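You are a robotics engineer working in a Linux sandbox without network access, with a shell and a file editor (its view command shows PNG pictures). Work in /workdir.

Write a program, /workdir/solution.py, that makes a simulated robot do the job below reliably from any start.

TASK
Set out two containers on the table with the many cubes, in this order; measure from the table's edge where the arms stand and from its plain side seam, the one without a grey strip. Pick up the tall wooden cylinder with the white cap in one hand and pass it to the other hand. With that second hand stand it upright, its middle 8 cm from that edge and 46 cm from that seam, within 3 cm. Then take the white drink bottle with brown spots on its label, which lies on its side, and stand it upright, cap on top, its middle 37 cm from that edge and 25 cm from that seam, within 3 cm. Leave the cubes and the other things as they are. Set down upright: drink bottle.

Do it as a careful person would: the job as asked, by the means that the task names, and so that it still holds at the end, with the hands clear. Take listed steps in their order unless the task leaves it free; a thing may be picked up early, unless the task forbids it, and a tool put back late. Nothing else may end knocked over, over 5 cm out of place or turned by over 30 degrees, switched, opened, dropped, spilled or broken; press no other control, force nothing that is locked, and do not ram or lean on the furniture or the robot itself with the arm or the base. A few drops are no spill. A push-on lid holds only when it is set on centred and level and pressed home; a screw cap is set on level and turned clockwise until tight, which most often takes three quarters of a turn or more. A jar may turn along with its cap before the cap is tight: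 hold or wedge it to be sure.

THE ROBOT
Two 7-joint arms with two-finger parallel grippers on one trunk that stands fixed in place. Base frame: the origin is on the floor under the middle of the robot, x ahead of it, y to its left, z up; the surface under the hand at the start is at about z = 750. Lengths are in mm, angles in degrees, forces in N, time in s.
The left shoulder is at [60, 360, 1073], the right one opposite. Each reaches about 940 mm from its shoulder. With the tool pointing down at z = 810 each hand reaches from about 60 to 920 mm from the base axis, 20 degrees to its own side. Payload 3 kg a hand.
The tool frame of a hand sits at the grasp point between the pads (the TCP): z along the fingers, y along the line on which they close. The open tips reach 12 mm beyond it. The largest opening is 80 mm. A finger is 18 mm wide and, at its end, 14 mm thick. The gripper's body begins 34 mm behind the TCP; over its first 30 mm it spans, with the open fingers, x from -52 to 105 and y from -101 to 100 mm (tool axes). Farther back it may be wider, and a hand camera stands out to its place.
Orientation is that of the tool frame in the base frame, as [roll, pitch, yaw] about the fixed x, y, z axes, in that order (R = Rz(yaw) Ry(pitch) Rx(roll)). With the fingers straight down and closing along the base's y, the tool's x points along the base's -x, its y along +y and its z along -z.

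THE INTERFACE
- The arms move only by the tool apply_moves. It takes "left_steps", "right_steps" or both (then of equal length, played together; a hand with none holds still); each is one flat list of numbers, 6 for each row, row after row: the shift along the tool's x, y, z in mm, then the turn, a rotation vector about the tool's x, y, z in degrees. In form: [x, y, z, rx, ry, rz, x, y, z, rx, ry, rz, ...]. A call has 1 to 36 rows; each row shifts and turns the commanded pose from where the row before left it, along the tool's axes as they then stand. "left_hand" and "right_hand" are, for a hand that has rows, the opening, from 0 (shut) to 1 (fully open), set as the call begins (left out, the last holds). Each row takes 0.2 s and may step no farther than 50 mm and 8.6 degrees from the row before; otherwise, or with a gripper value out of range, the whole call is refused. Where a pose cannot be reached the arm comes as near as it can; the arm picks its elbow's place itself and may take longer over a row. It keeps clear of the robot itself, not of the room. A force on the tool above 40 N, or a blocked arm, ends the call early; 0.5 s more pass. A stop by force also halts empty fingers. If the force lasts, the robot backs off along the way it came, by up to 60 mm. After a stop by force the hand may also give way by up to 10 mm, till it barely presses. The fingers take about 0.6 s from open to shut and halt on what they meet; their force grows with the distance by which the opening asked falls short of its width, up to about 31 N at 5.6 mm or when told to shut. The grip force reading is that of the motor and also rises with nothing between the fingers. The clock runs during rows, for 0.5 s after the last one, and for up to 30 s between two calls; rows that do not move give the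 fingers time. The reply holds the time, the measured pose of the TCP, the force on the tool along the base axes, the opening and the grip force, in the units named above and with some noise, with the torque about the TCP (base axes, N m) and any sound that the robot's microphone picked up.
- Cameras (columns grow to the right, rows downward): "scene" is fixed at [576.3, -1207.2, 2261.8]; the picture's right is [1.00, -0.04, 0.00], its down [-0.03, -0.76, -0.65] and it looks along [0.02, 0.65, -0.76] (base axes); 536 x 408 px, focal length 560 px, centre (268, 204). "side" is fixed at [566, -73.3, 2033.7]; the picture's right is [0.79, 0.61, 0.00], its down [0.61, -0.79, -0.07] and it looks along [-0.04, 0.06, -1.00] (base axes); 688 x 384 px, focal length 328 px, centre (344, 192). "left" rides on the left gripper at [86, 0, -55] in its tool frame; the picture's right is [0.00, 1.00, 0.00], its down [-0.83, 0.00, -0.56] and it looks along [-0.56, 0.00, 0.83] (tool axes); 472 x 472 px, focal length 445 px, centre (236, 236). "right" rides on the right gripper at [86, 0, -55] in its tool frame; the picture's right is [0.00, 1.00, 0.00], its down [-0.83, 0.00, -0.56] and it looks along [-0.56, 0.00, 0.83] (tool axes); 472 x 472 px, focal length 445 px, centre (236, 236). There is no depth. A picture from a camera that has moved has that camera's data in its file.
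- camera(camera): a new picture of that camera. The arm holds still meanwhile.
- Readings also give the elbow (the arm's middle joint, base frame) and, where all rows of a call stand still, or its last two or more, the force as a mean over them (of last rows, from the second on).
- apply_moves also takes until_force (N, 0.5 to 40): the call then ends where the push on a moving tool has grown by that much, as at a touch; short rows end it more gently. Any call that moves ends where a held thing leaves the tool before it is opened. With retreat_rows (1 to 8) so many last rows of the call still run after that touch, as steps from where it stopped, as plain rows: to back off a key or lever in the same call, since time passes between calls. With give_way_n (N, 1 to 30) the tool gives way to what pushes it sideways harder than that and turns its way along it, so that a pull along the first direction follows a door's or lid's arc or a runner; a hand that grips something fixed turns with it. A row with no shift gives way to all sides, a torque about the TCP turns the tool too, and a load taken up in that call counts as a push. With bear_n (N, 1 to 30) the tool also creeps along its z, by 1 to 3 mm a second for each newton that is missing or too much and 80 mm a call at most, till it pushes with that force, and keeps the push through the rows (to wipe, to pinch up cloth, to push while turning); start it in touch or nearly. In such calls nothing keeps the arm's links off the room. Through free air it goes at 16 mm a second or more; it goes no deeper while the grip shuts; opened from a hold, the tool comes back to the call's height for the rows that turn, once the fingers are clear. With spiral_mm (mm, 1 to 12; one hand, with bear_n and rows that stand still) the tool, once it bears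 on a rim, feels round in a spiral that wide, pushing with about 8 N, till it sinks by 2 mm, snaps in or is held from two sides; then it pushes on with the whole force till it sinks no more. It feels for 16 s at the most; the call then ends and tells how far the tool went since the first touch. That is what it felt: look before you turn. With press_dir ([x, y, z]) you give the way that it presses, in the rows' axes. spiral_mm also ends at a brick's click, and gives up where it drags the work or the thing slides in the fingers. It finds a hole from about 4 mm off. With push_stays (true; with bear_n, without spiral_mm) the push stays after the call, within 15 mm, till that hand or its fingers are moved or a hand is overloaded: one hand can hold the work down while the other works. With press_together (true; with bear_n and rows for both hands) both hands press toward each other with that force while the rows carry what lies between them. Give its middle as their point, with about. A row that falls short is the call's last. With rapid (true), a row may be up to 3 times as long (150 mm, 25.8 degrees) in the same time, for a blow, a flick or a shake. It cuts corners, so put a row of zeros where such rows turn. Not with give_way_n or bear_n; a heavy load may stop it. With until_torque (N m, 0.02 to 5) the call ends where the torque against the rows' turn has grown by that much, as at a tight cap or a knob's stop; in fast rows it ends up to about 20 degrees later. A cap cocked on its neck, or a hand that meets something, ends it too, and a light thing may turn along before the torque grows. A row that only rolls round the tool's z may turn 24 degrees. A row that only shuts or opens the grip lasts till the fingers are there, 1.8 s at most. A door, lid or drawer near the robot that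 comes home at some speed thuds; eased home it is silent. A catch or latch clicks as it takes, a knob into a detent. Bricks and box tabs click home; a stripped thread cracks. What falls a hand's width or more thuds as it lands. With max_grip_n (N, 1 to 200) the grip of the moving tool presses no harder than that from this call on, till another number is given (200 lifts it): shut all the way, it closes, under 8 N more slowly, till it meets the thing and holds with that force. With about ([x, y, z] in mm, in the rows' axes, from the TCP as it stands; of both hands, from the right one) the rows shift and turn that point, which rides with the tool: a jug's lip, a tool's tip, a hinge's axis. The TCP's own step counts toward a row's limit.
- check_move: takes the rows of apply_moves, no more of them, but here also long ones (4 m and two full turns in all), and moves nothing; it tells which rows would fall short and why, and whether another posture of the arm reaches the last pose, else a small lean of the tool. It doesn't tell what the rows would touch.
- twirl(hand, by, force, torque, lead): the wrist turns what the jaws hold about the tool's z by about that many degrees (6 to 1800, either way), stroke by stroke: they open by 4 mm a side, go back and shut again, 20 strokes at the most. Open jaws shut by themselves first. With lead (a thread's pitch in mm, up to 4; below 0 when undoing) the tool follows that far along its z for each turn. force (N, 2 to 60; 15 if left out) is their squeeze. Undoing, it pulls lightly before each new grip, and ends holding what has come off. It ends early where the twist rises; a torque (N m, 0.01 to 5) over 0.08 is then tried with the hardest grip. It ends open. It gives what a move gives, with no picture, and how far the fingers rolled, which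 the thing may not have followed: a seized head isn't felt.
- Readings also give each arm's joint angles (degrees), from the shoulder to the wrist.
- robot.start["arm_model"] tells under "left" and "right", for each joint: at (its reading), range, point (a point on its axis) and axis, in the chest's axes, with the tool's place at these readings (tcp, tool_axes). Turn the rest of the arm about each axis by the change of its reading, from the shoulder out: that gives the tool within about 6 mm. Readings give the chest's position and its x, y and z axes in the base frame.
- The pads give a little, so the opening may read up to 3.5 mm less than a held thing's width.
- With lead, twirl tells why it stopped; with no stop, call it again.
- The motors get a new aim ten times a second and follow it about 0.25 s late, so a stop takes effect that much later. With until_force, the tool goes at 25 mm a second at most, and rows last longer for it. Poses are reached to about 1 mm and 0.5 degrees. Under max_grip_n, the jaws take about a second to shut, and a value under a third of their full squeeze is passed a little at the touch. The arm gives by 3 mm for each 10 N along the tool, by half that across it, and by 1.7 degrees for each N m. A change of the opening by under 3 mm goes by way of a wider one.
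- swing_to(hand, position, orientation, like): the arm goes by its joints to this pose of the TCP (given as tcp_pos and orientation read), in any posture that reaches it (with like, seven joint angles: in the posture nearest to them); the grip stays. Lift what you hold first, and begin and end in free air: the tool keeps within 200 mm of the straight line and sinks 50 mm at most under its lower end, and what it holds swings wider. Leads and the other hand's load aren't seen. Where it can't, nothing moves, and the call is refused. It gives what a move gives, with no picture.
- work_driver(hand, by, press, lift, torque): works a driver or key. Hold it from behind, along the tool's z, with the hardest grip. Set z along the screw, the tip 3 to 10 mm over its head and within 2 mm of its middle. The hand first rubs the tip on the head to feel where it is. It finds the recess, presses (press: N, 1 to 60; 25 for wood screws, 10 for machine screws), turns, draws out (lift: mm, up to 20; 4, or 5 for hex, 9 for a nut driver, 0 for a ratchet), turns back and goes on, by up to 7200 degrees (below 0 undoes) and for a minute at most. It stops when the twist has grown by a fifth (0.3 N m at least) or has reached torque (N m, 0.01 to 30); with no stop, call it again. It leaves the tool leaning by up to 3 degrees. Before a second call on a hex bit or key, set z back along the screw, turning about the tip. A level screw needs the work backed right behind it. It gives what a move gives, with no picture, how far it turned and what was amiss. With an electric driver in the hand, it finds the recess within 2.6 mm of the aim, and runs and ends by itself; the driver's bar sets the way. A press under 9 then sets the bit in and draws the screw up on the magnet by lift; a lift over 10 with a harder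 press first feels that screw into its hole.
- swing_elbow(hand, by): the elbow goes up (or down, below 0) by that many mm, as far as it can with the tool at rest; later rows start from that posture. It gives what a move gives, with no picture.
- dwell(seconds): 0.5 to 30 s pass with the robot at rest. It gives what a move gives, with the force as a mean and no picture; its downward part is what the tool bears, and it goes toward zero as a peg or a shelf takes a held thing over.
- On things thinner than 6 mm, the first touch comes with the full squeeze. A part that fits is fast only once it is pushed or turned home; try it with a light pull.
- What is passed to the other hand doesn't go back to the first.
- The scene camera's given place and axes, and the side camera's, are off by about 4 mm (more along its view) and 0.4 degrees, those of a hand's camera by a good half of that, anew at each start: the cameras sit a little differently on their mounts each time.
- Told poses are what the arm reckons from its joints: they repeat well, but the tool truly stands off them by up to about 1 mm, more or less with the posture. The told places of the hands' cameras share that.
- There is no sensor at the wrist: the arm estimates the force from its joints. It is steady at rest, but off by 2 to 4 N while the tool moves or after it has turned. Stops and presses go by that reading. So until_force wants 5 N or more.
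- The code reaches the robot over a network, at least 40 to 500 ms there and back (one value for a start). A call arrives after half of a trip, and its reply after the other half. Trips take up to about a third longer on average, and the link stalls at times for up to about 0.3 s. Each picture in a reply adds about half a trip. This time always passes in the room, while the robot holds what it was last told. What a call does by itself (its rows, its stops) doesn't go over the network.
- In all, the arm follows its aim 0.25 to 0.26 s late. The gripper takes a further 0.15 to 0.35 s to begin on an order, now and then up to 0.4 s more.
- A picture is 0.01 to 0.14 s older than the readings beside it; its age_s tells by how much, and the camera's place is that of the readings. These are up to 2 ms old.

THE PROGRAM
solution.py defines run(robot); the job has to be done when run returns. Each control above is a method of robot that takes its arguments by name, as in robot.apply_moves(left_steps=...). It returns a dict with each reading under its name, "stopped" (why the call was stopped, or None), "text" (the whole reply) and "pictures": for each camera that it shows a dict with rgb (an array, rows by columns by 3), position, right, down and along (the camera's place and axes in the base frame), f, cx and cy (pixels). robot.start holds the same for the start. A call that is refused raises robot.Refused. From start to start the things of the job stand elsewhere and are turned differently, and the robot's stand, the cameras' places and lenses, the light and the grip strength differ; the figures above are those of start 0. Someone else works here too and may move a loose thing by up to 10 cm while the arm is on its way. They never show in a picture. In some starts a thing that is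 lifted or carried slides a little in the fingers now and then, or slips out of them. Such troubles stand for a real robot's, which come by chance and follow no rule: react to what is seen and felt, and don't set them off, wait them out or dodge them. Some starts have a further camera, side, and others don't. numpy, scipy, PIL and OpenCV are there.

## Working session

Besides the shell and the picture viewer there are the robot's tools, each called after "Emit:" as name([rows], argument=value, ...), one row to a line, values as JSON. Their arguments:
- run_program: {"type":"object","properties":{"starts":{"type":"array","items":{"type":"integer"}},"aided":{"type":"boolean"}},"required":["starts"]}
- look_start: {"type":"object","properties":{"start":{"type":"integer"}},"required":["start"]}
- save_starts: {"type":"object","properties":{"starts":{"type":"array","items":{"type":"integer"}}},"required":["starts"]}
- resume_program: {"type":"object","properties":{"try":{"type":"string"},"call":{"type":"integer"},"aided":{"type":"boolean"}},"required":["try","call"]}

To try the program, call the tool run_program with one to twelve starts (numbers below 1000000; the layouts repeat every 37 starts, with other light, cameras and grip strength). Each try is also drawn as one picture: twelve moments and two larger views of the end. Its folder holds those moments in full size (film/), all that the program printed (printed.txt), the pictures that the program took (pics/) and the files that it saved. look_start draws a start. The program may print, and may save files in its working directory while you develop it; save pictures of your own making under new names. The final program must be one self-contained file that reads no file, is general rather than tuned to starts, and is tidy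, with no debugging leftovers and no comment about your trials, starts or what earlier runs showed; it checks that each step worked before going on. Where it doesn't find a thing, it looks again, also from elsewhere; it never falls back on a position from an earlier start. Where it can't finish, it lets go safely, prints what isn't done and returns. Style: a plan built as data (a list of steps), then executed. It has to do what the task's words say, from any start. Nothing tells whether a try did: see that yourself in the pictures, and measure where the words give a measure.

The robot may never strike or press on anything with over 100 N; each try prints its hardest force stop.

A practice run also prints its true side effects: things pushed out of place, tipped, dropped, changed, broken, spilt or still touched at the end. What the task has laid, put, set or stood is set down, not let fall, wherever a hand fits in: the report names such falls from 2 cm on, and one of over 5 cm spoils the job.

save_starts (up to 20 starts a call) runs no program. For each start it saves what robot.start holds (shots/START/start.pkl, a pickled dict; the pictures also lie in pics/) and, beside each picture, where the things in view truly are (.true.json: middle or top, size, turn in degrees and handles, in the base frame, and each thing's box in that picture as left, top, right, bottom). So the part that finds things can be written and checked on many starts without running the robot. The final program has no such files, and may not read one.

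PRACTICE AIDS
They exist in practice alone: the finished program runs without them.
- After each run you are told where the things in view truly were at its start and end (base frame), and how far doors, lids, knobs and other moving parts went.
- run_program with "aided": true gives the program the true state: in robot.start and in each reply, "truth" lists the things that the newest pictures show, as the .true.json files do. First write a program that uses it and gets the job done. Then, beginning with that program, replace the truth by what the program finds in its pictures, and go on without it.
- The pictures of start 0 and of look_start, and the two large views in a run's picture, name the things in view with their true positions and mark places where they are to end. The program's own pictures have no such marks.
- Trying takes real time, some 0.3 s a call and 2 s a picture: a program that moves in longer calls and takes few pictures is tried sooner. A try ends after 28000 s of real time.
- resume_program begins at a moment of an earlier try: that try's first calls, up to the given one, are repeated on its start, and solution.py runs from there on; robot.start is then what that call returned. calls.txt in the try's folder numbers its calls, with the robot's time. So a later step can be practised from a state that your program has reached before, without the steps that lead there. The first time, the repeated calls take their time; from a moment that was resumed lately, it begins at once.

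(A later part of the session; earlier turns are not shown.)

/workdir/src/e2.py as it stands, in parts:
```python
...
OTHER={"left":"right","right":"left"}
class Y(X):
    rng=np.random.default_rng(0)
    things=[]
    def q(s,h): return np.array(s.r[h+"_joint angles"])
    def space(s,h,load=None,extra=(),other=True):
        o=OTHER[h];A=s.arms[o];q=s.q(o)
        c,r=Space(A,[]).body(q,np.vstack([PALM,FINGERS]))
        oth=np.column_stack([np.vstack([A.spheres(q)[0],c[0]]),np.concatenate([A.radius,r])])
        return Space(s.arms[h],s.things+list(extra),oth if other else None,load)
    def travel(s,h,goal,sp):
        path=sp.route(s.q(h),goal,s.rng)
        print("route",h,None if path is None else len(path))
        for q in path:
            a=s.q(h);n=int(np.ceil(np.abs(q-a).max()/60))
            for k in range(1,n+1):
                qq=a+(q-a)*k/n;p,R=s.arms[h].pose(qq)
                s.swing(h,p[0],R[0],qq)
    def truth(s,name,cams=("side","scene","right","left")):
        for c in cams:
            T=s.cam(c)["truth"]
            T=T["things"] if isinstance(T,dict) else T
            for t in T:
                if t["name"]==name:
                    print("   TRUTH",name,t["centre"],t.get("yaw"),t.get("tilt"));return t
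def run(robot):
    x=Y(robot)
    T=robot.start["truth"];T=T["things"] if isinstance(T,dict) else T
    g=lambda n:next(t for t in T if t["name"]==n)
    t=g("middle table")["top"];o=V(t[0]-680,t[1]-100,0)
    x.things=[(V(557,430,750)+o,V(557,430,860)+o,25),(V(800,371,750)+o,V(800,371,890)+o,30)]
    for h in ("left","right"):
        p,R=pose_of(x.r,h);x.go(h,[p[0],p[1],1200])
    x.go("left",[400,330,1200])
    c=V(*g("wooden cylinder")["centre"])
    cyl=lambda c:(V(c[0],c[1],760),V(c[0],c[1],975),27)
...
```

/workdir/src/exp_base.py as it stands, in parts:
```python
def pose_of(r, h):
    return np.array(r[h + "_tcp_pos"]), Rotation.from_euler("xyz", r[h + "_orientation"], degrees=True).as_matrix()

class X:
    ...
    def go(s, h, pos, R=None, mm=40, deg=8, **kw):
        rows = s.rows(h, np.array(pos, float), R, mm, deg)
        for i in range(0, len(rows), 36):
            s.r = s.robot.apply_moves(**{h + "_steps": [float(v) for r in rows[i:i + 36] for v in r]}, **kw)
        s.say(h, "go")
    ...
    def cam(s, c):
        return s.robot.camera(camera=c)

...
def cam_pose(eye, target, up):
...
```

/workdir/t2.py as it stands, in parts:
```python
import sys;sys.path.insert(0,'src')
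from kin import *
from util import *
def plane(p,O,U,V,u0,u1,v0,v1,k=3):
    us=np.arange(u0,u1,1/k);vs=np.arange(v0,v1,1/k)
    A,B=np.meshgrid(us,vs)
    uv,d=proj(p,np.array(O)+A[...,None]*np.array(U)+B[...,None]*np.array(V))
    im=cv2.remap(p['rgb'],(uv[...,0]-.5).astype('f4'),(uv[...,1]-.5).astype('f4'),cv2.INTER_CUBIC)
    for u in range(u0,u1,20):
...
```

View /workdir/v/o.png

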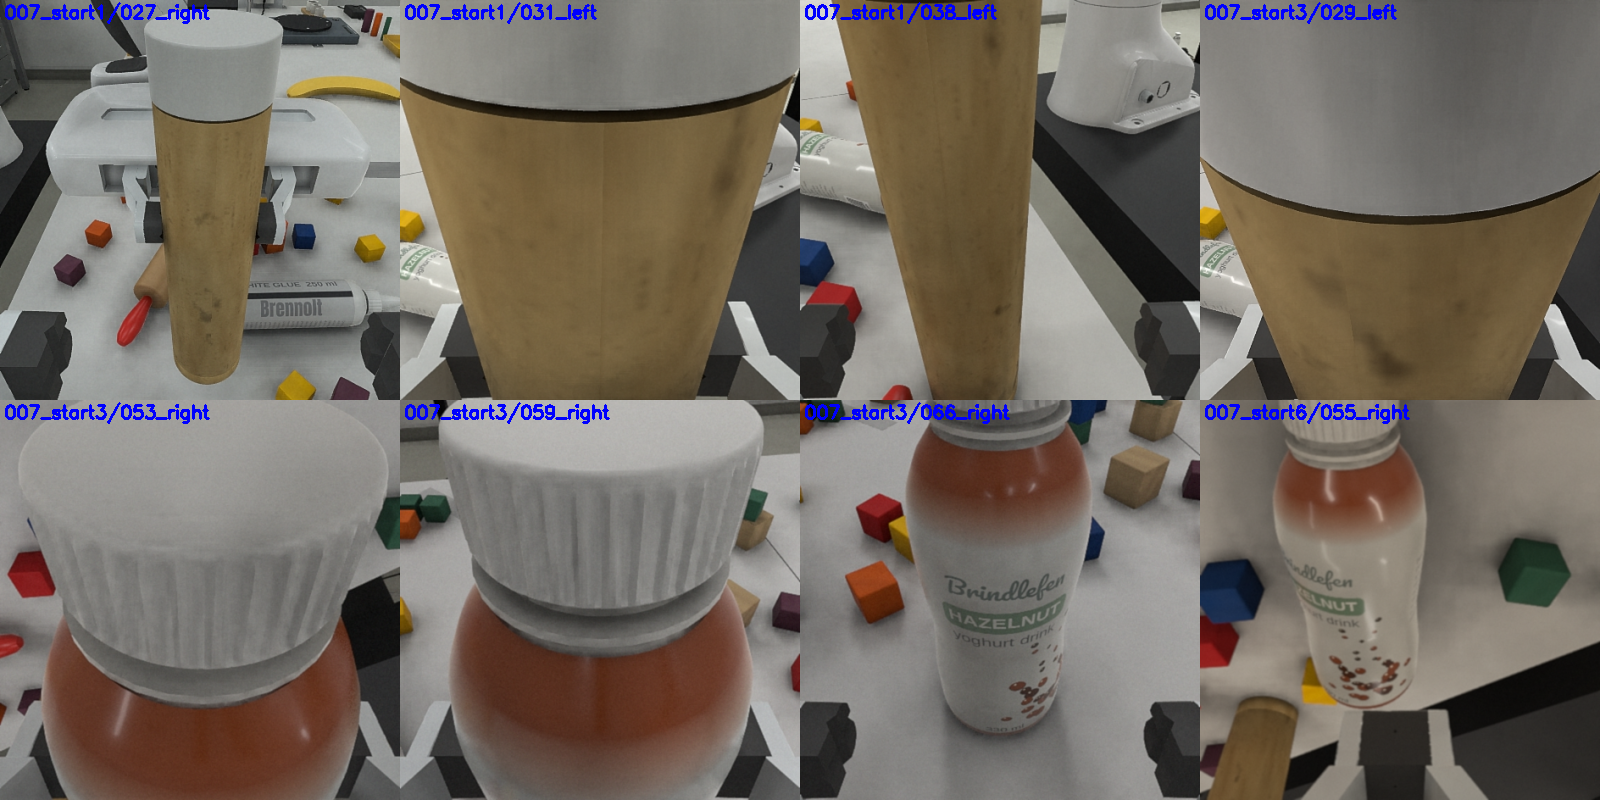

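```bash
cd /workdir; python3 - <<'E'
s=open('src/e2.py').read()
s=s.replace('''class Y(X):
''','''import sys
class Y(X):
    def say(s,h,w):
        r=s.r;T=r["truth"];T=T["things"] if isinstance(T,dict) else T
        tt=" ".join(f"{t['name'][0]}{[int(v) for v in t['centre']]}y{t['yaw']:.0f}t{t['tilt']}" for t in T if t["name"] in("wooden cylinder","hazelnut drink bottle"))
        print(w,h,r["clock"],[round(v) for v in r[h+"_tcp_pos"]],"w",r[h+"_grip_width"],tt,(r["stopped"] or "")[:60],[l for l in r["text"].split("\\n") if "sound" in l or "heard" in l or "thud" in l])
''')
s=s.replace("def run(robot):\n","def run(robot):\n    sys.stdout=open('log.txt','w',buffering=1)\n")
open('src/e2.py','w').write(s)
E
cat src/kin.py src/plan.py src/exp_base.py src/e2.py > solution.py
```

```text
(no output)
```

Emit:
run_program(starts=[7,8,9,10,11,12,13,14,15,16,17,18], aided=true)

```text
start 7: the program ran to its end; ended at 87 s after 57 calls; force stops 0; side effects: none; picture: runs/008_start7/film.png
truly, at the start (base frame, mm): wooden cylinder middle [890.0, -102.0, 868.0], turned 115.0 degrees; middle table top [680.0, 50.0, 750.0], turned 90.0 degrees; hazelnut drink bottle middle [414.0, -107.0, 779.0], turned -129.0 degrees; cube middle [553.0, -270.0, 762.0], turned 108.0 degrees; cube middle [444.0, -220.0, 762.0], turned 141.0 degrees; bottle cap middle [800.0, 321.0, 907.0], turned 65.0 degrees; bottle cap middle [473.0, -156.0, 778.0], turned -129.0 degrees; cube middle [376.0, -325.0, 762.0], turned 123.0 degrees; cube middle [612.0, -337.0, 762.0], turned 139.0 degrees; cube middle [517.0, -144.0, 762.0], turned 96.0 degrees; nozzle cap middle [667.0, 164.0, 773.0], turned -88.0 degrees; cube middle [317.0, -306.0, 762.0], turned 117.0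 degrees; cube middle [590.0, 53.0, 787.0], turned 148.0 degrees; glue bottle middle [570.0, 161.0, 774.0], turned -88.0 degrees; cleaner bottle middle [744.0, 78.0, 773.0], turned -63.0 degrees; cube middle [685.0, 254.0, 762.0], turned 105.0 degrees
truly, at the end (base frame, mm): wooden cylinder middle [329.0, 110.0, 868.0], turned 115.0 degrees; middle table top [680.0, 50.0, 750.0], turned 90.0 degrees; hazelnut drink bottle middle [620.0, -99.0, 831.0], turned -65.0 degrees; bottle cap middle [620.0, -99.0, 907.0], turned -65.0 degrees; cube middle [517.0, -144.0, 762.0], turned 96.0 degrees; cube middle [553.0, -270.0, 762.0], turned 108.0 degrees; cube middle [720.0, -176.0, 762.0], turned 97.0 degrees; cube middle [444.0, -220.0, 762.0], turned 141.0 degrees; cube middle [691.0, -32.0, 762.0], turned 115.0 degrees; cube middle [612.0, -337.0, 762.0], turned 139.0 degrees; cube middle [715.0, -290.0, 762.0], turned 154.0 degrees; cube middle [743.0, -59.0, 762.0], turned 126.0 degrees; cube middle [590.0, 53.0, 787.0], turned 148.0 degrees; plain wooden block middle [788.0, -248.0, 767.0], turned 119.0 degrees; cube middle [591.0, 51.0, 762.0], turned 103.0 degrees; cube middle [772.0, -34.0, 762.0], turned 135.0 degrees
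truly, parts that move: rolling pin handle turns from 0 (shut) to 360 (open) degrees: 0 at the start, 0 to 0 on the way, 0 at the end

start 8: the program ran to its end; ended at 101 s after 57 calls; force stops 0; side effects: none; picture: runs/008_start8/film.png
truly, at the start (base frame, mm): wooden cylinder middle [660.0, -107.0, 868.0], turned -64.0 degrees; middle table top [680.0, 50.0, 750.0], turned 90.0 degrees; hazelnut drink bottle middle [414.0, -107.0, 779.0], turned -129.0 degrees; white cylinder cap middle [660.0, -107.0, 977.0], turned -64.0 degrees; cube middle [590.0, 53.0, 787.0], turned 148.0 degrees; glue bottle middle [570.0, 161.0, 774.0], turned -88.0 degrees; nozzle cap middle [667.0, 164.0, 773.0], turned -88.0 degrees; cube middle [560.0, 268.0, 787.0], turned 113.0 degrees; bottle cap middle [800.0, 321.0, 907.0], turned 65.0 degrees; cube middle [553.0, 70.0, 762.0], turned 132.0 degrees; cube middle [591.0, 51.0, 762.0], turned 103.0 degrees; cube middle [561.0, 268.0, 762.0], turned 104.0 degrees; cube middle [604.0, 276.0, 762.0], turned 87.0 degrees; cleaner bottle middle [744.0, 78.0, 773.0], turned -63.0 degrees; cube middle [527.0, 262.0, 762.0], turned 105.0 degrees; cube middle [685.0, 254.0, 762.0], turned 104.0 degrees
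truly, at the end (base frame, mm): wooden cylinder middle [327.0, 103.0, 868.0], turned -84.0 degrees; middle table top [680.0, 50.0, 750.0], turned 90.0 degrees; hazelnut drink bottle middle [621.0, -100.0, 831.0], turned -145.0 degrees; bottle cap middle [621.0, -100.0, 907.0], turned -145.0 degrees; cube middle [517.0, -144.0, 762.0], turned 96.0 degrees; cube middle [590.0, 53.0, 787.0], turned 148.0 degrees; cube middle [439.0, -8.0, 762.0], turned 148.0 degrees; cube middle [591.0, 51.0, 762.0], turned 103.0 degrees; cube middle [691.0, -33.0, 762.0], turned 115.0 degrees; cube middle [553.0, 70.0, 762.0], turned 132.0 degrees; cube middle [444.0, -220.0, 762.0], turned 141.0 degrees; cube middle [422.0, 43.0, 762.0], turned 147.0 degrees; cube middle [553.0, -270.0, 762.0], turned 108.0 degrees; cube middle [720.0, -176.0, 762.0], turned 97.0 degrees; cube middle [743.0, -59.0, 762.0], turned 126.0 degrees; cube middle [347.0, -143.0, 762.0], turned 130.0 degrees
truly, parts that move: rolling pin handle turns from 0 (shut) to 360 (open) degrees: 0 at the start, 0 to 0 on the way, 0 at the end

start 9: the program ran to its end; ended at 91 s after 57 calls; force stops 0; side effects: none; picture: runs/008_start9/film.png
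truly, at the start (base frame, mm): wooden cylinder middle [633.0, -175.0, 868.0], turned -4.0 degrees; middle table top [680.0, 100.0, 750.0], turned 90.0 degrees; hazelnut drink bottle middle [414.0, -57.0, 779.0], turned -129.0 degrees; white cylinder cap middle [633.0, -175.0, 977.0], turned -4.0 degrees; glue bottle middle [570.0, 211.0, 774.0], turned -88.0 degrees; toy rolling pin middle [427.0, 267.0, 770.0], turned -21.0 degrees; rolling pin handle middle [427.0, 267.0, 770.0], turned to 0.0 degrees (shut 0.0, open 360.0); cube middle [560.0, 319.0, 787.0], turned 113.0 degrees; cube middle [527.0, 312.0, 762.0], turned 105.0 degrees; cube middle [590.0, 103.0, 787.0], turned 148.0 degrees; cube middle [553.0, 121.0, 762.0], turned 132.0 degrees; cube middle [561.0, 319.0, 762.0], turned 104.0 degrees; cube middle [422.0, 93.0, 762.0], turned 147.0 degrees; cube middle [591.0, 101.0, 762.0], turned 103.0 degrees; cube middle [604.0, 326.0, 762.0], turned 87.0 degrees; nozzle cap middle [667.0, 214.0, 773.0], turned -88.0 degrees
truly, at the end (base frame, mm): wooden cylinder middle [331.0, 162.0, 868.0], turned -34.0 degrees; middle table top [680.0, 100.0, 750.0], turned 90.0 degrees; hazelnut drink bottle middle [619.0, -50.0, 831.0], turned -144.0 degrees; bottle cap middle [619.0, -50.0, 907.0], turned -144.0 degrees; cube middle [517.0, -94.0, 762.0], turned 96.0 degrees; cube middle [590.0, 103.0, 787.0], turned 148.0 degrees; cube middle [439.0, 42.0, 762.0], turned 148.0 degrees; cube middle [591.0, 101.0, 762.0], turned 103.0 degrees; cube middle [691.0, 18.0, 762.0], turned 115.0 degrees; cube middle [553.0, 121.0, 762.0], turned 132.0 degrees; cube middle [444.0, -170.0, 762.0], turned 141.0 degrees; cube middle [422.0, 93.0, 762.0], turned 147.0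 degrees; cube middle [553.0, -220.0, 762.0], turned 108.0 degrees; cube middle [720.0, -126.0, 762.0], turned 97.0 degrees; cube middle [743.0, -9.0, 762.0], turned 126.0 degrees; cube middle [347.0, -93.0, 762.0], turned 130.0 degrees
truly, parts that move: rolling pin handle turns from 0 (shut) to 360 (open) degrees: 0 at the start, 0 to 0 on the way, 0 at the end

start 10: the program ran to its end; ended at 79 s after 57 calls; force stops 0; side effects: none; picture: runs/008_start10/film.png
truly, at the start (base frame, mm): wooden cylinder middle [900.0, -22.0, 868.0], turned -111.0 degrees; middle table top [680.0, 150.0, 750.0], turned 90.0 degrees; hazelnut drink bottle middle [414.0, -7.0, 779.0], turned -129.0 degrees; glue bottle middle [570.0, 261.0, 774.0], turned -88.0 degrees; cube middle [590.0, 153.0, 787.0], turned 148.0 degrees; cube middle [560.0, 368.0, 787.0], turned 113.0 degrees; cube middle [553.0, 170.0, 762.0], turned 132.0 degrees; toy rolling pin middle [427.0, 317.0, 770.0], turned -21.0 degrees; rolling pin handle middle [427.0, 317.0, 770.0], turned to 0.0 degrees (shut 0.0, open 360.0); cube middle [591.0, 151.0, 762.0], turned 103.0 degrees; cube middle [527.0, 362.0, 762.0], turned 105.0 degrees; nozzle cap middle [667.0, 264.0, 773.0], turned -88.0 degrees; cube middle [553.0, -170.0, 762.0], turned 108.0 degrees; cube middle [422.0, 143.0, 762.0], turned 147.0 degrees; cube middle [561.0, 368.0, 762.0], turned 104.0 degrees; cube middle [612.0, -237.0, 762.0], turned 139.0 degrees
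truly, at the end (base frame, mm): wooden cylinder middle [330.0, 209.0, 868.0], turned -101.0 degrees; middle table top [680.0, 150.0, 750.0], turned 90.0 degrees; hazelnut drink bottle middle [620.0, 0.0, 831.0], turned -145.0 degrees; bottle cap middle [620.0, 0.0, 907.0], turned -145.0 degrees; cube middle [517.0, -44.0, 762.0], turned 96.0 degrees; cube middle [590.0, 153.0, 787.0], turned 148.0 degrees; cube middle [439.0, 92.0, 762.0], turned 148.0 degrees; cube middle [591.0, 151.0, 762.0], turned 103.0 degrees; cube middle [691.0, 67.0, 762.0], turned 115.0 degrees; cube middle [553.0, 170.0, 762.0], turned 132.0 degrees; cube middle [444.0, -120.0, 762.0], turned 141.0 degrees; cube middle [422.0, 143.0, 762.0], turned 147.0 degrees; cube middle [553.0, -170.0, 762.0], turned 108.0 degrees; cube middle [720.0, -76.0, 762.0], turned 97.0 degrees; cube middle [743.0, 41.0, 762.0], turned 126.0 degrees; cube middle [347.0, -43.0, 762.0], turned 130.0 degrees
truly, parts that move: rolling pin handle turns from 0 (shut) to 360 (open) degrees: 0 at the start, 0 to 0 on the way, 0 at the end

start 11: the program ran to its end; ended at 86 s after 57 calls; force stops 0; side effects: none; picture: runs/008_start11/film.png
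truly, at the start (base frame, mm): wooden cylinder middle [638.0, -164.0, 868.0], turned -27.0 degrees; middle table top [680.0, 100.0, 750.0], turned 90.0 degrees; hazelnut drink bottle middle [414.0, -57.0, 779.0], turned -129.0 degrees; white cylinder cap middle [638.0, -164.0, 977.0], turned -27.0 degrees; cube middle [590.0, 103.0, 787.0], turned 148.0 degrees; cube middle [553.0, 121.0, 762.0], turned 132.0 degrees; glue bottle middle [570.0, 211.0, 774.0], turned -88.0 degrees; cube middle [591.0, 101.0, 762.0], turned 103.0 degrees; cube middle [422.0, 93.0, 762.0], turned 147.0 degrees; cube middle [439.0, 42.0, 762.0], turned 148.0 degrees; nozzle cap middle [667.0, 214.0, 773.0], turned -88.0 degrees; toy rolling pin middle [427.0, 267.0, 770.0], turned -21.0 degrees; rolling pin handle middle [427.0, 267.0, 770.0], turned to 0.0 degrees (shut 0.0, open 360.0); cube middle [560.0, 319.0, 787.0], turned 113.0 degrees; cube middle [527.0, 312.0, 762.0], turned 105.0 degrees; cube middle [561.0, 319.0, 762.0], turned 104.0 degrees
truly, at the end (base frame, mm): wooden cylinder middle [332.0, 160.0, 868.0], turned -48.0 degrees; middle table top [680.0, 100.0, 750.0], turned 90.0 degrees; hazelnut drink bottle middle [620.0, -50.0, 831.0], turned -145.0 degrees; bottle cap middle [620.0, -50.0, 907.0], turned -145.0 degrees; cube middle [517.0, -94.0, 762.0], turned 96.0 degrees; cube middle [590.0, 103.0, 787.0], turned 148.0 degrees; cube middle [439.0, 42.0, 762.0], turned 148.0 degrees; cube middle [591.0, 101.0, 762.0], turned 103.0 degrees; cube middle [691.0, 18.0, 762.0], turned 115.0 degrees; cube middle [553.0, 121.0, 762.0], turned 132.0 degrees; cube middle [444.0, -170.0, 762.0], turned 141.0 degrees; cube middle [422.0, 93.0, 762.0], turned 147.0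 degrees; cube middle [553.0, -220.0, 762.0], turned 108.0 degrees; cube middle [720.0, -126.0, 762.0], turned 97.0 degrees; cube middle [743.0, -9.0, 762.0], turned 126.0 degrees; cube middle [347.0, -93.0, 762.0], turned 130.0 degrees
truly, parts that move: rolling pin handle turns from 0 (shut) to 360 (open) degrees: 0 at the start, 0 to 0 on the way, 0 at the end

start 12: the program ran to its end; ended at 82 s after 58 calls; force stops 0; side effects: none; picture: runs/008_start12/film.png
truly, at the start (base frame, mm): wooden cylinder middle [861.0, -104.0, 868.0], turned 168.0 degrees; middle table top [730.0, 50.0, 750.0], turned 90.0 degrees; hazelnut drink bottle middle [464.0, -107.0, 779.0], turned -129.0 degrees; bottle cap middle [523.0, -156.0, 778.0], turned -129.0 degrees; cube middle [494.0, -220.0, 762.0], turned 141.0 degrees; cube middle [603.0, -270.0, 762.0], turned 108.0 degrees; cube middle [426.0, -325.0, 762.0], turned 123.0 degrees; cube middle [567.0, -144.0, 762.0], turned 96.0 degrees; glue bottle middle [620.0, 161.0, 774.0], turned -88.0 degrees; cube middle [640.0, 53.0, 787.0], turned 148.0 degrees; cube middle [367.0, -306.0, 762.0], turned 117.0 degrees; cube middle [397.0, -143.0, 762.0], turned 130.0 degrees; cube middle [662.0, -337.0, 762.0], turned 139.0 degrees; cube middle [610.0, 268.0, 787.0], turned 113.0 degrees; cube middle [603.0, 70.0, 762.0], turned 132.0 degrees; cube middle [347.0, -184.0, 762.0], turned 145.0 degrees
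truly, at the end (base frame, mm): wooden cylinder middle [382.0, 112.0, 868.0], turned 168.0 degrees; middle table top [730.0, 50.0, 750.0], turned 90.0 degrees; hazelnut drink bottle middle [671.0, -100.0, 831.0], turned -146.0 degrees; bottle cap middle [671.0, -100.0, 907.0], turned -146.0 degrees; cube middle [567.0, -144.0, 762.0], turned 96.0 degrees; cube middle [640.0, 53.0, 787.0], turned 148.0 degrees; cube middle [489.0, -8.0, 762.0], turned 148.0 degrees; cube middle [641.0, 51.0, 762.0], turned 103.0 degrees; cube middle [741.0, -33.0, 762.0], turned 115.0 degrees; cube middle [603.0, 70.0, 762.0], turned 132.0 degrees; cube middle [494.0, -220.0, 762.0], turned 141.0 degrees; cube middle [472.0, 43.0, 762.0], turned 147.0 degrees; cube middle [603.0, -270.0, 762.0], turned 108.0 degrees; cube middle [770.0, -176.0, 762.0], turned 97.0 degrees; cube middle [793.0, -59.0, 762.0], turned 126.0 degrees; cube middle [397.0, -143.0, 762.0], turned 130.0 degrees
truly, parts that move: rolling pin handle turns from 0 (shut) to 360 (open) degrees: 0 at the start, 0 to 0 on the way, 0 at the end

start 13: the program ran to its end; ended at 77 s after 58 calls; force stops 0; side effects: none; picture: runs/008_start13/film.png
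truly, at the start (base frame, mm): wooden cylinder middle [848.0, -42.0, 868.0], turned 141.0 degrees; middle table top [680.0, 100.0, 750.0], turned 90.0 degrees; hazelnut drink bottle middle [414.0, -57.0, 779.0], turned -129.0 degrees; toy rolling pin middle [427.0, 267.0, 770.0], turned -21.0 degrees; rolling pin handle middle [427.0, 267.0, 770.0], turned to 0.0 degrees (shut 0.0, open 360.0); cube middle [560.0, 319.0, 787.0], turned 113.0 degrees; glue bottle middle [570.0, 211.0, 774.0], turned -88.0 degrees; cube middle [612.0, -287.0, 762.0], turned 139.0 degrees; cube middle [553.0, -220.0, 762.0], turned 108.0 degrees; cube middle [527.0, 312.0, 762.0], turned 105.0 degrees; cube middle [590.0, 103.0, 787.0], turned 148.0 degrees; cube middle [561.0, 319.0, 762.0], turned 104.0 degrees; yellow spindle middle [557.0, 430.0, 811.0], turned 90.0 degrees; cube middle [553.0, 121.0, 762.0], turned 132.0 degrees; cube middle [422.0, 93.0, 762.0], turned 147.0 degrees; cube middle [307.0, 265.0, 762.0], turned 64.0 degrees
truly, at the end (base frame, mm): wooden cylinder middle [328.0, 151.0, 868.0], turned 147.0 degrees; middle table top [680.0, 100.0, 750.0], turned 90.0 degrees; hazelnut drink bottle middle [620.0, -52.0, 831.0], turned -146.0 degrees; bottle cap middle [620.0, -52.0, 907.0], turned -146.0 degrees; cube middle [517.0, -94.0, 762.0], turned 96.0 degrees; cube middle [590.0, 103.0, 787.0], turned 148.0 degrees; cube middle [439.0, 42.0, 762.0], turned 148.0 degrees; cube middle [591.0, 101.0, 762.0], turned 103.0 degrees; cube middle [691.0, 18.0, 762.0], turned 115.0 degrees; cube middle [553.0, 121.0, 762.0], turned 132.0 degrees; cube middle [444.0, -170.0, 762.0], turned 141.0 degrees; cube middle [553.0, -220.0, 762.0], turned 108.0 degrees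; cube middle [422.0, 93.0, 762.0], turned 147.0 degrees; cube middle [720.0, -126.0, 762.0], turned 97.0 degrees; cube middle [743.0, -9.0, 762.0], turned 126.0 degrees; cube middle [347.0, -93.0, 762.0], turned 130.0 degrees
truly, parts that move: rolling pin handle turns from 0 (shut) to 360 (open) degrees: 0 at the start, 0 to 0 on the way, 0 at the end

start 14: the program ran to its end; ended at 91 s after 61 calls; force stops 0; side effects: none; picture: runs/008_start14/film.png
truly, at the start (base frame, mm): wooden cylinder middle [973.0, -364.0, 868.0], turned -169.0 degrees; middle table top [680.0, -200.0, 750.0], turned 90.0 degrees; hazelnut drink bottle middle [414.0, -357.0, 779.0], turned -129.0 degrees; cube middle [347.0, -393.0, 762.0], turned 130.0 degrees; cube middle [297.0, -434.0, 762.0], turned 145.0 degrees; yellow spindle middle [557.0, 130.0, 811.0], turned 90.0 degrees; cube middle [560.0, 19.0, 787.0], turned 113.0 degrees; bottle cap middle [473.0, -406.0, 778.0], turned -129.0 degrees; cube middle [444.0, -470.0, 762.0], turned 141.0 degrees; bottle cap middle [800.0, 71.0, 907.0], turned 65.0 degrees; cube middle [317.0, -556.0, 762.0], turned 117.0 degrees; cube middle [376.0, -575.0, 762.0], turned 123.0 degrees; cube middle [527.0, 12.0, 762.0], turned 105.0 degrees; cube middle [561.0, 19.0, 762.0], turned 104.0 degrees; glue bottle middle [570.0, -89.0, 774.0], turned -88.0 degrees; cube middle [604.0, 26.0, 762.0], turned 87.0 degrees
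truly, at the end (base frame, mm): wooden cylinder middle [330.0, -139.0, 868.0], turned -65.0 degrees; middle table top [680.0, -200.0, 750.0], turned 90.0 degrees; hazelnut drink bottle middle [620.0, -350.0, 831.0], turned -84.0 degrees; bottle cap middle [620.0, -350.0, 907.0], turned -84.0 degrees; cube middle [517.0, -394.0, 762.0], turned 96.0 degrees; cube middle [553.0, -520.0, 762.0], turned 108.0 degrees; cube middle [444.0, -470.0, 762.0], turned 141.0 degrees; cube middle [720.0, -426.0, 762.0], turned 97.0 degrees; cube middle [691.0, -282.0, 762.0], turned 115.0 degrees; cube middle [612.0, -587.0, 762.0], turned 139.0 degrees; cube middle [590.0, -197.0, 787.0], turned 148.0 degrees; cube middle [715.0, -540.0, 762.0], turned 154.0 degrees; cube middle [744.0, -309.0, 762.0], turned 126.0 degrees; cube middle [439.0, -258.0, 762.0], turned 148.0 degrees; cube middle [591.0, -199.0, 762.0], turned 103.0 degrees; cube middle [347.0, -393.0, 762.0], turned 130.0 degrees
truly, parts that move: rolling pin handle turns from 0 (shut) to 360 (open) degrees: 0 at the start, 0 to 0 on the way, 0 at the end

start 15: the program ran to its end; ended at 98 s after 57 calls; force stops 0; side effects: none; picture: runs/008_start15/film.png
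truly, at the start (base frame, mm): wooden cylinder middle [867.0, -158.0, 868.0], turned -109.0 degrees; middle table top [680.0, 50.0, 750.0], turned 90.0 degrees; hazelnut drink bottle middle [414.0, -107.0, 779.0], turned -129.0 degrees; cube middle [553.0, -270.0, 762.0], turned 108.0 degrees; bottle cap middle [800.0, 321.0, 907.0], turned 65.0 degrees; cube middle [612.0, -337.0, 762.0], turned 139.0 degrees; cube middle [560.0, 268.0, 787.0], turned 113.0 degrees; cube middle [444.0, -220.0, 762.0], turned 141.0 degrees; yellow spindle middle [557.0, 380.0, 811.0], turned 90.0 degrees; bottle cap middle [473.0, -156.0, 778.0], turned -129.0 degrees; cube middle [376.0, -325.0, 762.0], turned 123.0 degrees; glue bottle middle [570.0, 161.0, 774.0], turned -88.0 degrees; cube middle [604.0, 276.0, 762.0], turned 87.0 degrees; cube middle [561.0, 268.0, 762.0], turned 104.0 degrees; cube middle [517.0, -144.0, 762.0], turned 96.0 degrees; nozzle cap middle [667.0, 164.0, 773.0], turned -88.0 degrees
truly, at the end (base frame, mm): wooden cylinder middle [329.0, 110.0, 868.0], turned -110.0 degrees; middle table top [680.0, 50.0, 750.0], turned 90.0 degrees; hazelnut drink bottle middle [620.0, -101.0, 831.0], turned -65.0 degrees; bottle cap middle [620.0, -101.0, 907.0], turned -65.0 degrees; cube middle [517.0, -144.0, 762.0], turned 96.0 degrees; cube middle [553.0, -270.0, 762.0], turned 108.0 degrees; cube middle [720.0, -176.0, 762.0], turned 97.0 degrees; cube middle [444.0, -220.0, 762.0], turned 141.0 degrees; cube middle [691.0, -33.0, 762.0], turned 115.0 degrees; cube middle [612.0, -337.0, 762.0], turned 139.0 degrees; cube middle [715.0, -291.0, 762.0], turned 154.0 degrees; cube middle [743.0, -59.0, 762.0], turned 126.0 degrees; plain wooden block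 middle [788.0, -248.0, 767.0], turned 119.0 degrees; cube middle [590.0, 53.0, 787.0], turned 148.0 degrees; cube middle [591.0, 51.0, 762.0], turned 103.0 degrees; cube middle [772.0, -34.0, 762.0], turned 135.0 degrees
truly, parts that move: rolling pin handle turns from 0 (shut) to 360 (open) degrees: 0 at the start, 0 to 0 on the way, 0 at the end

start 16: the program ran to its end; ended at 88 s after 61 calls; force stops 0; side effects: none; picture: runs/008_start16/film.png
truly, at the start (base frame, mm): wooden cylinder middle [957.0, -261.0, 868.0], turned -76.0 degrees; middle table top [680.0, -100.0, 750.0], turned 90.0 degrees; hazelnut drink bottle middle [414.0, -257.0, 779.0], turned -129.0 degrees; glue bottle middle [570.0, 11.0, 774.0], turned -88.0 degrees; cube middle [590.0, -97.0, 787.0], turned 148.0 degrees; nozzle cap middle [667.0, 14.0, 773.0], turned -88.0 degrees; cube middle [560.0, 118.0, 787.0], turned 113.0 degrees; cube middle [444.0, -370.0, 762.0], turned 141.0 degrees; bottle cap middle [473.0, -306.0, 778.0], turned -129.0 degrees; cube middle [553.0, -420.0, 762.0], turned 108.0 degrees; cube middle [553.0, -80.0, 762.0], turned 132.0 degrees; bottle cap middle [800.0, 171.0, 907.0], turned 65.0 degrees; cube middle [591.0, -99.0, 762.0], turned 103.0 degrees; cube middle [376.0, -475.0, 762.0], turned 123.0 degrees; cube middle [604.0, 126.0, 762.0], turned 87.0 degrees; cube middle [561.0, 118.0, 762.0], turned 104.0 degrees
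truly, at the end (base frame, mm): wooden cylinder middle [333.0, -30.0, 868.0], turned 22.0 degrees; middle table top [680.0, -100.0, 750.0], turned 90.0 degrees; hazelnut drink bottle middle [621.0, -250.0, 831.0], turned -76.0 degrees; bottle cap middle [621.0, -250.0, 907.0], turned -76.0 degrees; cube middle [517.0, -294.0, 762.0], turned 96.0 degrees; cube middle [553.0, -420.0, 762.0], turned 108.0 degrees; cube middle [720.0, -326.0, 762.0], turned 97.0 degrees; cube middle [444.0, -370.0, 762.0], turned 141.0 degrees; cube middle [691.0, -183.0, 762.0], turned 115.0 degrees; cube middle [612.0, -487.0, 762.0], turned 139.0 degrees; cube middle [715.0, -441.0, 762.0], turned 154.0 degrees; cube middle [743.0, -209.0, 762.0], turned 126.0 degrees; cube middle [590.0, -97.0, 787.0], turned 148.0 degrees; cube middle [439.0, -158.0, 762.0], turned 148.0 degrees; cube middle [591.0, -99.0, 762.0], turned 103.0 degrees; plain wooden block middle [788.0, -398.0, 767.0], turned 119.0 degrees
truly, parts that move: rolling pin handle turns from 0 (shut) to 360 (open) degrees: 0 at the start, 0 to 0 on the way, 0 at the end

start 17: the program ran to its end; ended at 79 s after 58 calls; force stops 0; side effects: none; picture: runs/008_start17/film.png
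truly, at the start (base frame, mm): wooden cylinder middle [887.0, -75.0, 868.0], turned -91.0 degrees; middle table top [680.0, 50.0, 750.0], turned 90.0 degrees; hazelnut drink bottle middle [414.0, -107.0, 779.0], turned -129.0 degrees; bottle cap middle [473.0, -156.0, 778.0], turned -129.0 degrees; cube middle [553.0, -270.0, 762.0], turned 108.0 degrees; cube middle [444.0, -220.0, 762.0], turned 141.0 degrees; glue bottle middle [570.0, 161.0, 774.0], turned -88.0 degrees; cube middle [560.0, 269.0, 787.0], turned 113.0 degrees; cube middle [517.0, -144.0, 762.0], turned 96.0 degrees; cube middle [612.0, -337.0, 762.0], turned 139.0 degrees; cube middle [376.0, -325.0, 762.0], turned 123.0 degrees; cube middle [590.0, 53.0, 787.0], turned 148.0 degrees; cube middle [527.0, 262.0, 762.0], turned 105.0 degrees; rolling pin handle middle [427.0, 217.0, 770.0], turned to 0.0 degrees (shut 0.0, open 360.0); toy rolling pin middle [427.0, 217.0, 770.0], turned -21.0 degrees; cube middle [561.0, 269.0, 762.0], turned 104.0 degrees
truly, at the end (base frame, mm): wooden cylinder middle [331.0, 111.0, 868.0], turned -91.0 degrees; middle table top [680.0, 50.0, 750.0], turned 90.0 degrees; hazelnut drink bottle middle [620.0, -101.0, 831.0], turned -145.0 degrees; bottle cap middle [620.0, -101.0, 907.0], turned -145.0 degrees; cube middle [517.0, -144.0, 762.0], turned 96.0 degrees; cube middle [590.0, 53.0, 787.0], turned 148.0 degrees; cube middle [439.0, -8.0, 762.0], turned 148.0 degrees; cube middle [591.0, 51.0, 762.0], turned 103.0 degrees; cube middle [691.0, -32.0, 762.0], turned 115.0 degrees; cube middle [553.0, 71.0, 762.0], turned 132.0 degrees; cube middle [444.0, -220.0, 762.0], turned 141.0 degrees; cube middle [422.0, 43.0, 762.0], turned 147.0 degrees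; cube middle [553.0, -270.0, 762.0], turned 108.0 degrees; cube middle [720.0, -176.0, 762.0], turned 97.0 degrees; cube middle [743.0, -59.0, 762.0], turned 126.0 degrees; cube middle [347.0, -143.0, 762.0], turned 130.0 degrees
truly, parts that move: rolling pin handle turns from 0 (shut) to 360 (open) degrees: 0 at the start, 0 to 0 on the way, 0 at the end

start 18: the program ran to its end; ended at 78 s after 55 calls; force stops 0; side effects: none; picture: runs/008_start18/film.png
truly, at the start (base frame, mm): wooden cylinder middle [804.0, -67.0, 868.0], turned -154.0 degrees; middle table top [680.0, 150.0, 750.0], turned 90.0 degrees; hazelnut drink bottle middle [414.0, -7.0, 779.0], turned -129.0 degrees; white cylinder cap middle [804.0, -67.0, 977.0], turned -154.0 degrees; toy rolling pin middle [426.0, 317.0, 770.0], turned -21.0 degrees; rolling pin handle middle [426.0, 317.0, 770.0], turned to 0.0 degrees (shut 0.0, open 360.0); glue bottle middle [570.0, 261.0, 774.0], turned -88.0 degrees; cube middle [422.0, 143.0, 762.0], turned 147.0 degrees; cube middle [590.0, 153.0, 787.0], turned 148.0 degrees; cube middle [553.0, 171.0, 762.0], turned 132.0 degrees; cube middle [553.0, -170.0, 762.0], turned 108.0 degrees; cube middle [560.0, 369.0, 787.0], turned 113.0 degrees; cube middle [527.0, 362.0, 762.0], turned 105.0 degrees; cube middle [439.0, 92.0, 762.0], turned 148.0 degrees; bottle cap middle [473.0, -56.0, 778.0], turned -129.0 degrees; cube middle [591.0, 151.0, 762.0], turned 103.0 degrees
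truly, at the end (base frame, mm): wooden cylinder middle [333.0, 218.0, 868.0], turned -162.0 degrees; middle table top [680.0, 150.0, 750.0], turned 90.0 degrees; hazelnut drink bottle middle [622.0, 0.0, 831.0], turned -145.0 degrees; bottle cap middle [622.0, 0.0, 907.0], turned -145.0 degrees; cube middle [517.0, -44.0, 762.0], turned 96.0 degrees; cube middle [590.0, 153.0, 787.0], turned 148.0 degrees; cube middle [439.0, 92.0, 762.0], turned 148.0 degrees; cube middle [591.0, 151.0, 762.0], turned 103.0 degrees; cube middle [691.0, 68.0, 762.0], turned 115.0 degrees; cube middle [553.0, 171.0, 762.0], turned 132.0 degrees; cube middle [444.0, -120.0, 762.0], turned 141.0 degrees; cube middle [422.0, 143.0, 762.0], turned 147.0 degrees; cube middle [553.0, -170.0, 762.0], turned 108.0 degrees; cube middle [720.0, -76.0, 762.0], turned 97.0 degrees; cube middle [743.0, 41.0, 762.0], turned 126.0 degrees; cube middle [347.0, -43.0, 762.0], turned 130.0 degrees
truly, parts that move: rolling pin handle turns from 0 (shut) to 360 (open) degrees: 0 at the start, 0 to 0 on the way, 0 at the end
```

```bash
cd /workdir; cat > dist.py <<'E'
import re,sys,glob
for d in sorted(glob.glob(sys.argv[1])):
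    L=open(d+'/log.txt').read().split('\n');out=[];last={}
    for l in L:
        if 'MOVED' in l or 'left the' in l or ("['" in l): out.append(l[:150])
        m=re.match(r'(\w+) (\w+) ([\d.]+) \[(.*?)\] w ([\d.]+)',l)
        if not m: continue
        p=[int(v) for v in m[4].split(',')];w=float(m[5])
        for k,c,y,t in re.findall(r'([wh])\[(.*?)\]y(-?\d+)t(\d+)',l):
            c=[int(v) for v in c.split(',')]
            dd=sum((a-b)**2 for a,b in zip(p,c))**.5
            if 45<w<60 and dd<100:
                key=(k,m[2])
                if key in last and (abs(dd-last[key][0])>2.5 or (k=='w' and abs(int(t)-last[key][1])>1)): out.append(f'{m[1]} {m[2]} {m[3]} {k} d {last[key][0]:.0f}->{dd:.0f} tilt {last[key][1]}->{t}')
                last[key]=(dd,int(t))
    print(d,out)
E
python3 dist.py 'runs/008_*'
```

```text
runs/008_start10 []
runs/008_start11 []
runs/008_start12 []
runs/008_start13 ['go right 13.7 w d 72->99 tilt 0->4']
runs/008_start14 ['swing right 21.0 w d 72->72 tilt 1->50', 'swing right 22.8 w d 72->72 tilt 50->82', 'swing right 24.7 w d 72->73 tilt 82->75', 'swing right 26.3 w d 73->73 tilt 75->40', 'swing right 27.8 w d 73->73 tilt 40->0']
runs/008_start15 []
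runs/008_start16 ['swing right 19.6 w d 72->72 tilt 0->48', 'swing right 21.4 w d 72->72 tilt 48->76', 'swing right 23.1 w d 72->73 tilt 76->70', 'swing right 24.8 w d 73->72 tilt 70->37', 'swing right 26.4 w d 72->72 tilt 37->3']
runs/008_start17 []
runs/008_start18 ['swing left 34.5 w d 20->20 tilt 0->4']
runs/008_start7 []
runs/008_start8 []
runs/008_start9 []
```

```bash
cd /workdir; sed -n 8,38p runs/008_start13/log.txt | grep -v -E "route|TRUTH" | sed 's/ h\[.*//' | cut -c1-110; echo; sed -n 25,45p runs/008_start8/log.txt | grep -v -E "route|TRUTH" | sed 's/ h\[.*//' | cut -c1-110 | head -9; grep -h "left the" runs/007_start6/printed.txt | cut -c1-50; cat runs/007_start6/calls.txt | sed -n 43,47p
```

```text
go right 10.1 [847, -43, 940] w 79.9 w[848, -42, 868]y141t0
grip right 11.9 [848, -42, 940] w 50.8 w[848, -42, 868]y141t0
go right 13.7 [848, -43, 1010] w 51.8 w[851, -49, 911]y147t4
grip right 14.9 [847, -42, 1010] w 51.8 w[851, -48, 911]y147t4
swing right 16.9 [666, 20, 1044] w 51.8 w[671, 17, 945]y161t3
swing right 18.7 [470, 0, 1030] w 51.8 w[476, -5, 932]y167t4
swing left 20.7 [416, 176, 1078] w 79.9 w[476, -5, 931]y167t4
swing left 22.6 [470, 110, 978] w 79.9 w[475, -5, 931]y167t4
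go left 25.0 [469, 0, 978] w 79.9 w[475, -4, 931]y167t4
grip left 26.7 [470, 0, 978] w 50.5 w[472, -4, 931]y167t3
 right 26.7 [469, 0, 1030] w 51.6 w[472, -4, 931]y167t3
grip right 27.9 [470, 0, 1030] w 79.7 w[471, -5, 931]y167t3
 left 27.9 [469, -1, 978] w 50.5 w[471, -5, 931]y167t3
go right 29.6 [470, -110, 1031] w 79.7 w[471, -5, 931]y167t3
go right 31.8 [401, -330, 1150] w 79.7 w[471, -4, 931]y167t3
swing left 33.8 [330, 160, 968] w 50.5 w[330, 156, 921]y147t2
go left 35.3 [330, 158, 916] w 50.5 w[329, 154, 869]y147t2
go left 36.3 [329, 158, 915] w 50.5 w[329, 155, 869]y147t2
grip left 37.5 [329, 159, 915] w 50.5 w[329, 155, 869]y147t2
grip left 38.7 [329, 159, 915] w 79.9 w[328, 149, 868]y147t1
go left 40.5 [354, 226, 888] w 79.9 w[328, 151, 868]y147t0
go left 42.6 [355, 226, 1018] w 79.9 w[328, 151, 868]y147t0

go right 37.6 [470, -130, 1030] w 79.6 w[469, -23, 959]y-64t2
go right 40.4 [400, -330, 1150] w 79.6 w[469, -23, 959]y-64t2
swing left 42.5 [330, 110, 968] w 50.4 w[329, 107, 948]y-84t2
go left 44.8 [330, 110, 913] w 50.4 w[329, 107, 894]y-84t2
go left 47.9 [330, 109, 888] w 50.4 w[329, 107, 869]y-84t2
grip left 49.4 [330, 109, 888] w 50.4 w[329, 107, 869]y-84t2
grip left 51.1 [330, 109, 888] w 80.0 w[327, 101, 868]y-84t1
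go left 53.0 [354, 176, 888] w 80.0 w[327, 103, 868]y-84t0
go left 55.7 [353, 177, 1018] w 80.0 w[327, 103, 868]y-84t0
go right 66.6 [419.5, -62.0, 874.7] [-179.8, 12.1,
43 67.8 s apply_moves
44 68.0 s camera
45 70.3 s swing_to
46 72.4 s swing_to
47 74.4 s swing_to
```

```bash
cd /workdir; cat > src/e3.py <<'E'
import sys,pickle
ROUNDS=[{"right":((420,-430,1330),(420,-430)),"left":((420,130,1330),(420,130))},
{"right":((480,-330,1300),(860,-260)),"left":((480,230,1300),(860,160))},
{"right":((450,-150,1300),(620,130)),"left":((400,480,1300),(600,330))}]
def run(robot):
    sys.stdout=open('log.txt','w',buffering=1)
    x=X(robot);out=[]
    for h in ("left","right"):
        p,R=pose_of(x.r,h);x.go(h,[p[0],p[1],1200],mm=45)
    for rd in ROUNDS:
        for h in ("left","right") if rd is not ROUNDS[0] else ("right","left"):
            e,t=rd[h];x.go(h,*cam_pose(e,[t[0],t[1],750],[-1,0,0]),mm=45)
        for h in rd:
            r=x.cam(h);out.append((h,r["pictures"][h],x.r))
            print(list(r.keys()))
    for c in ("scene","side"):
        out.append((c,x.cam(c)["pictures"][c],x.r))
    pickle.dump((robot.start,out),open("survey.pkl","wb"))
E
cat src/kin.py src/exp_base.py src/e3.py > solution.py
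```

```text
(no output)
```

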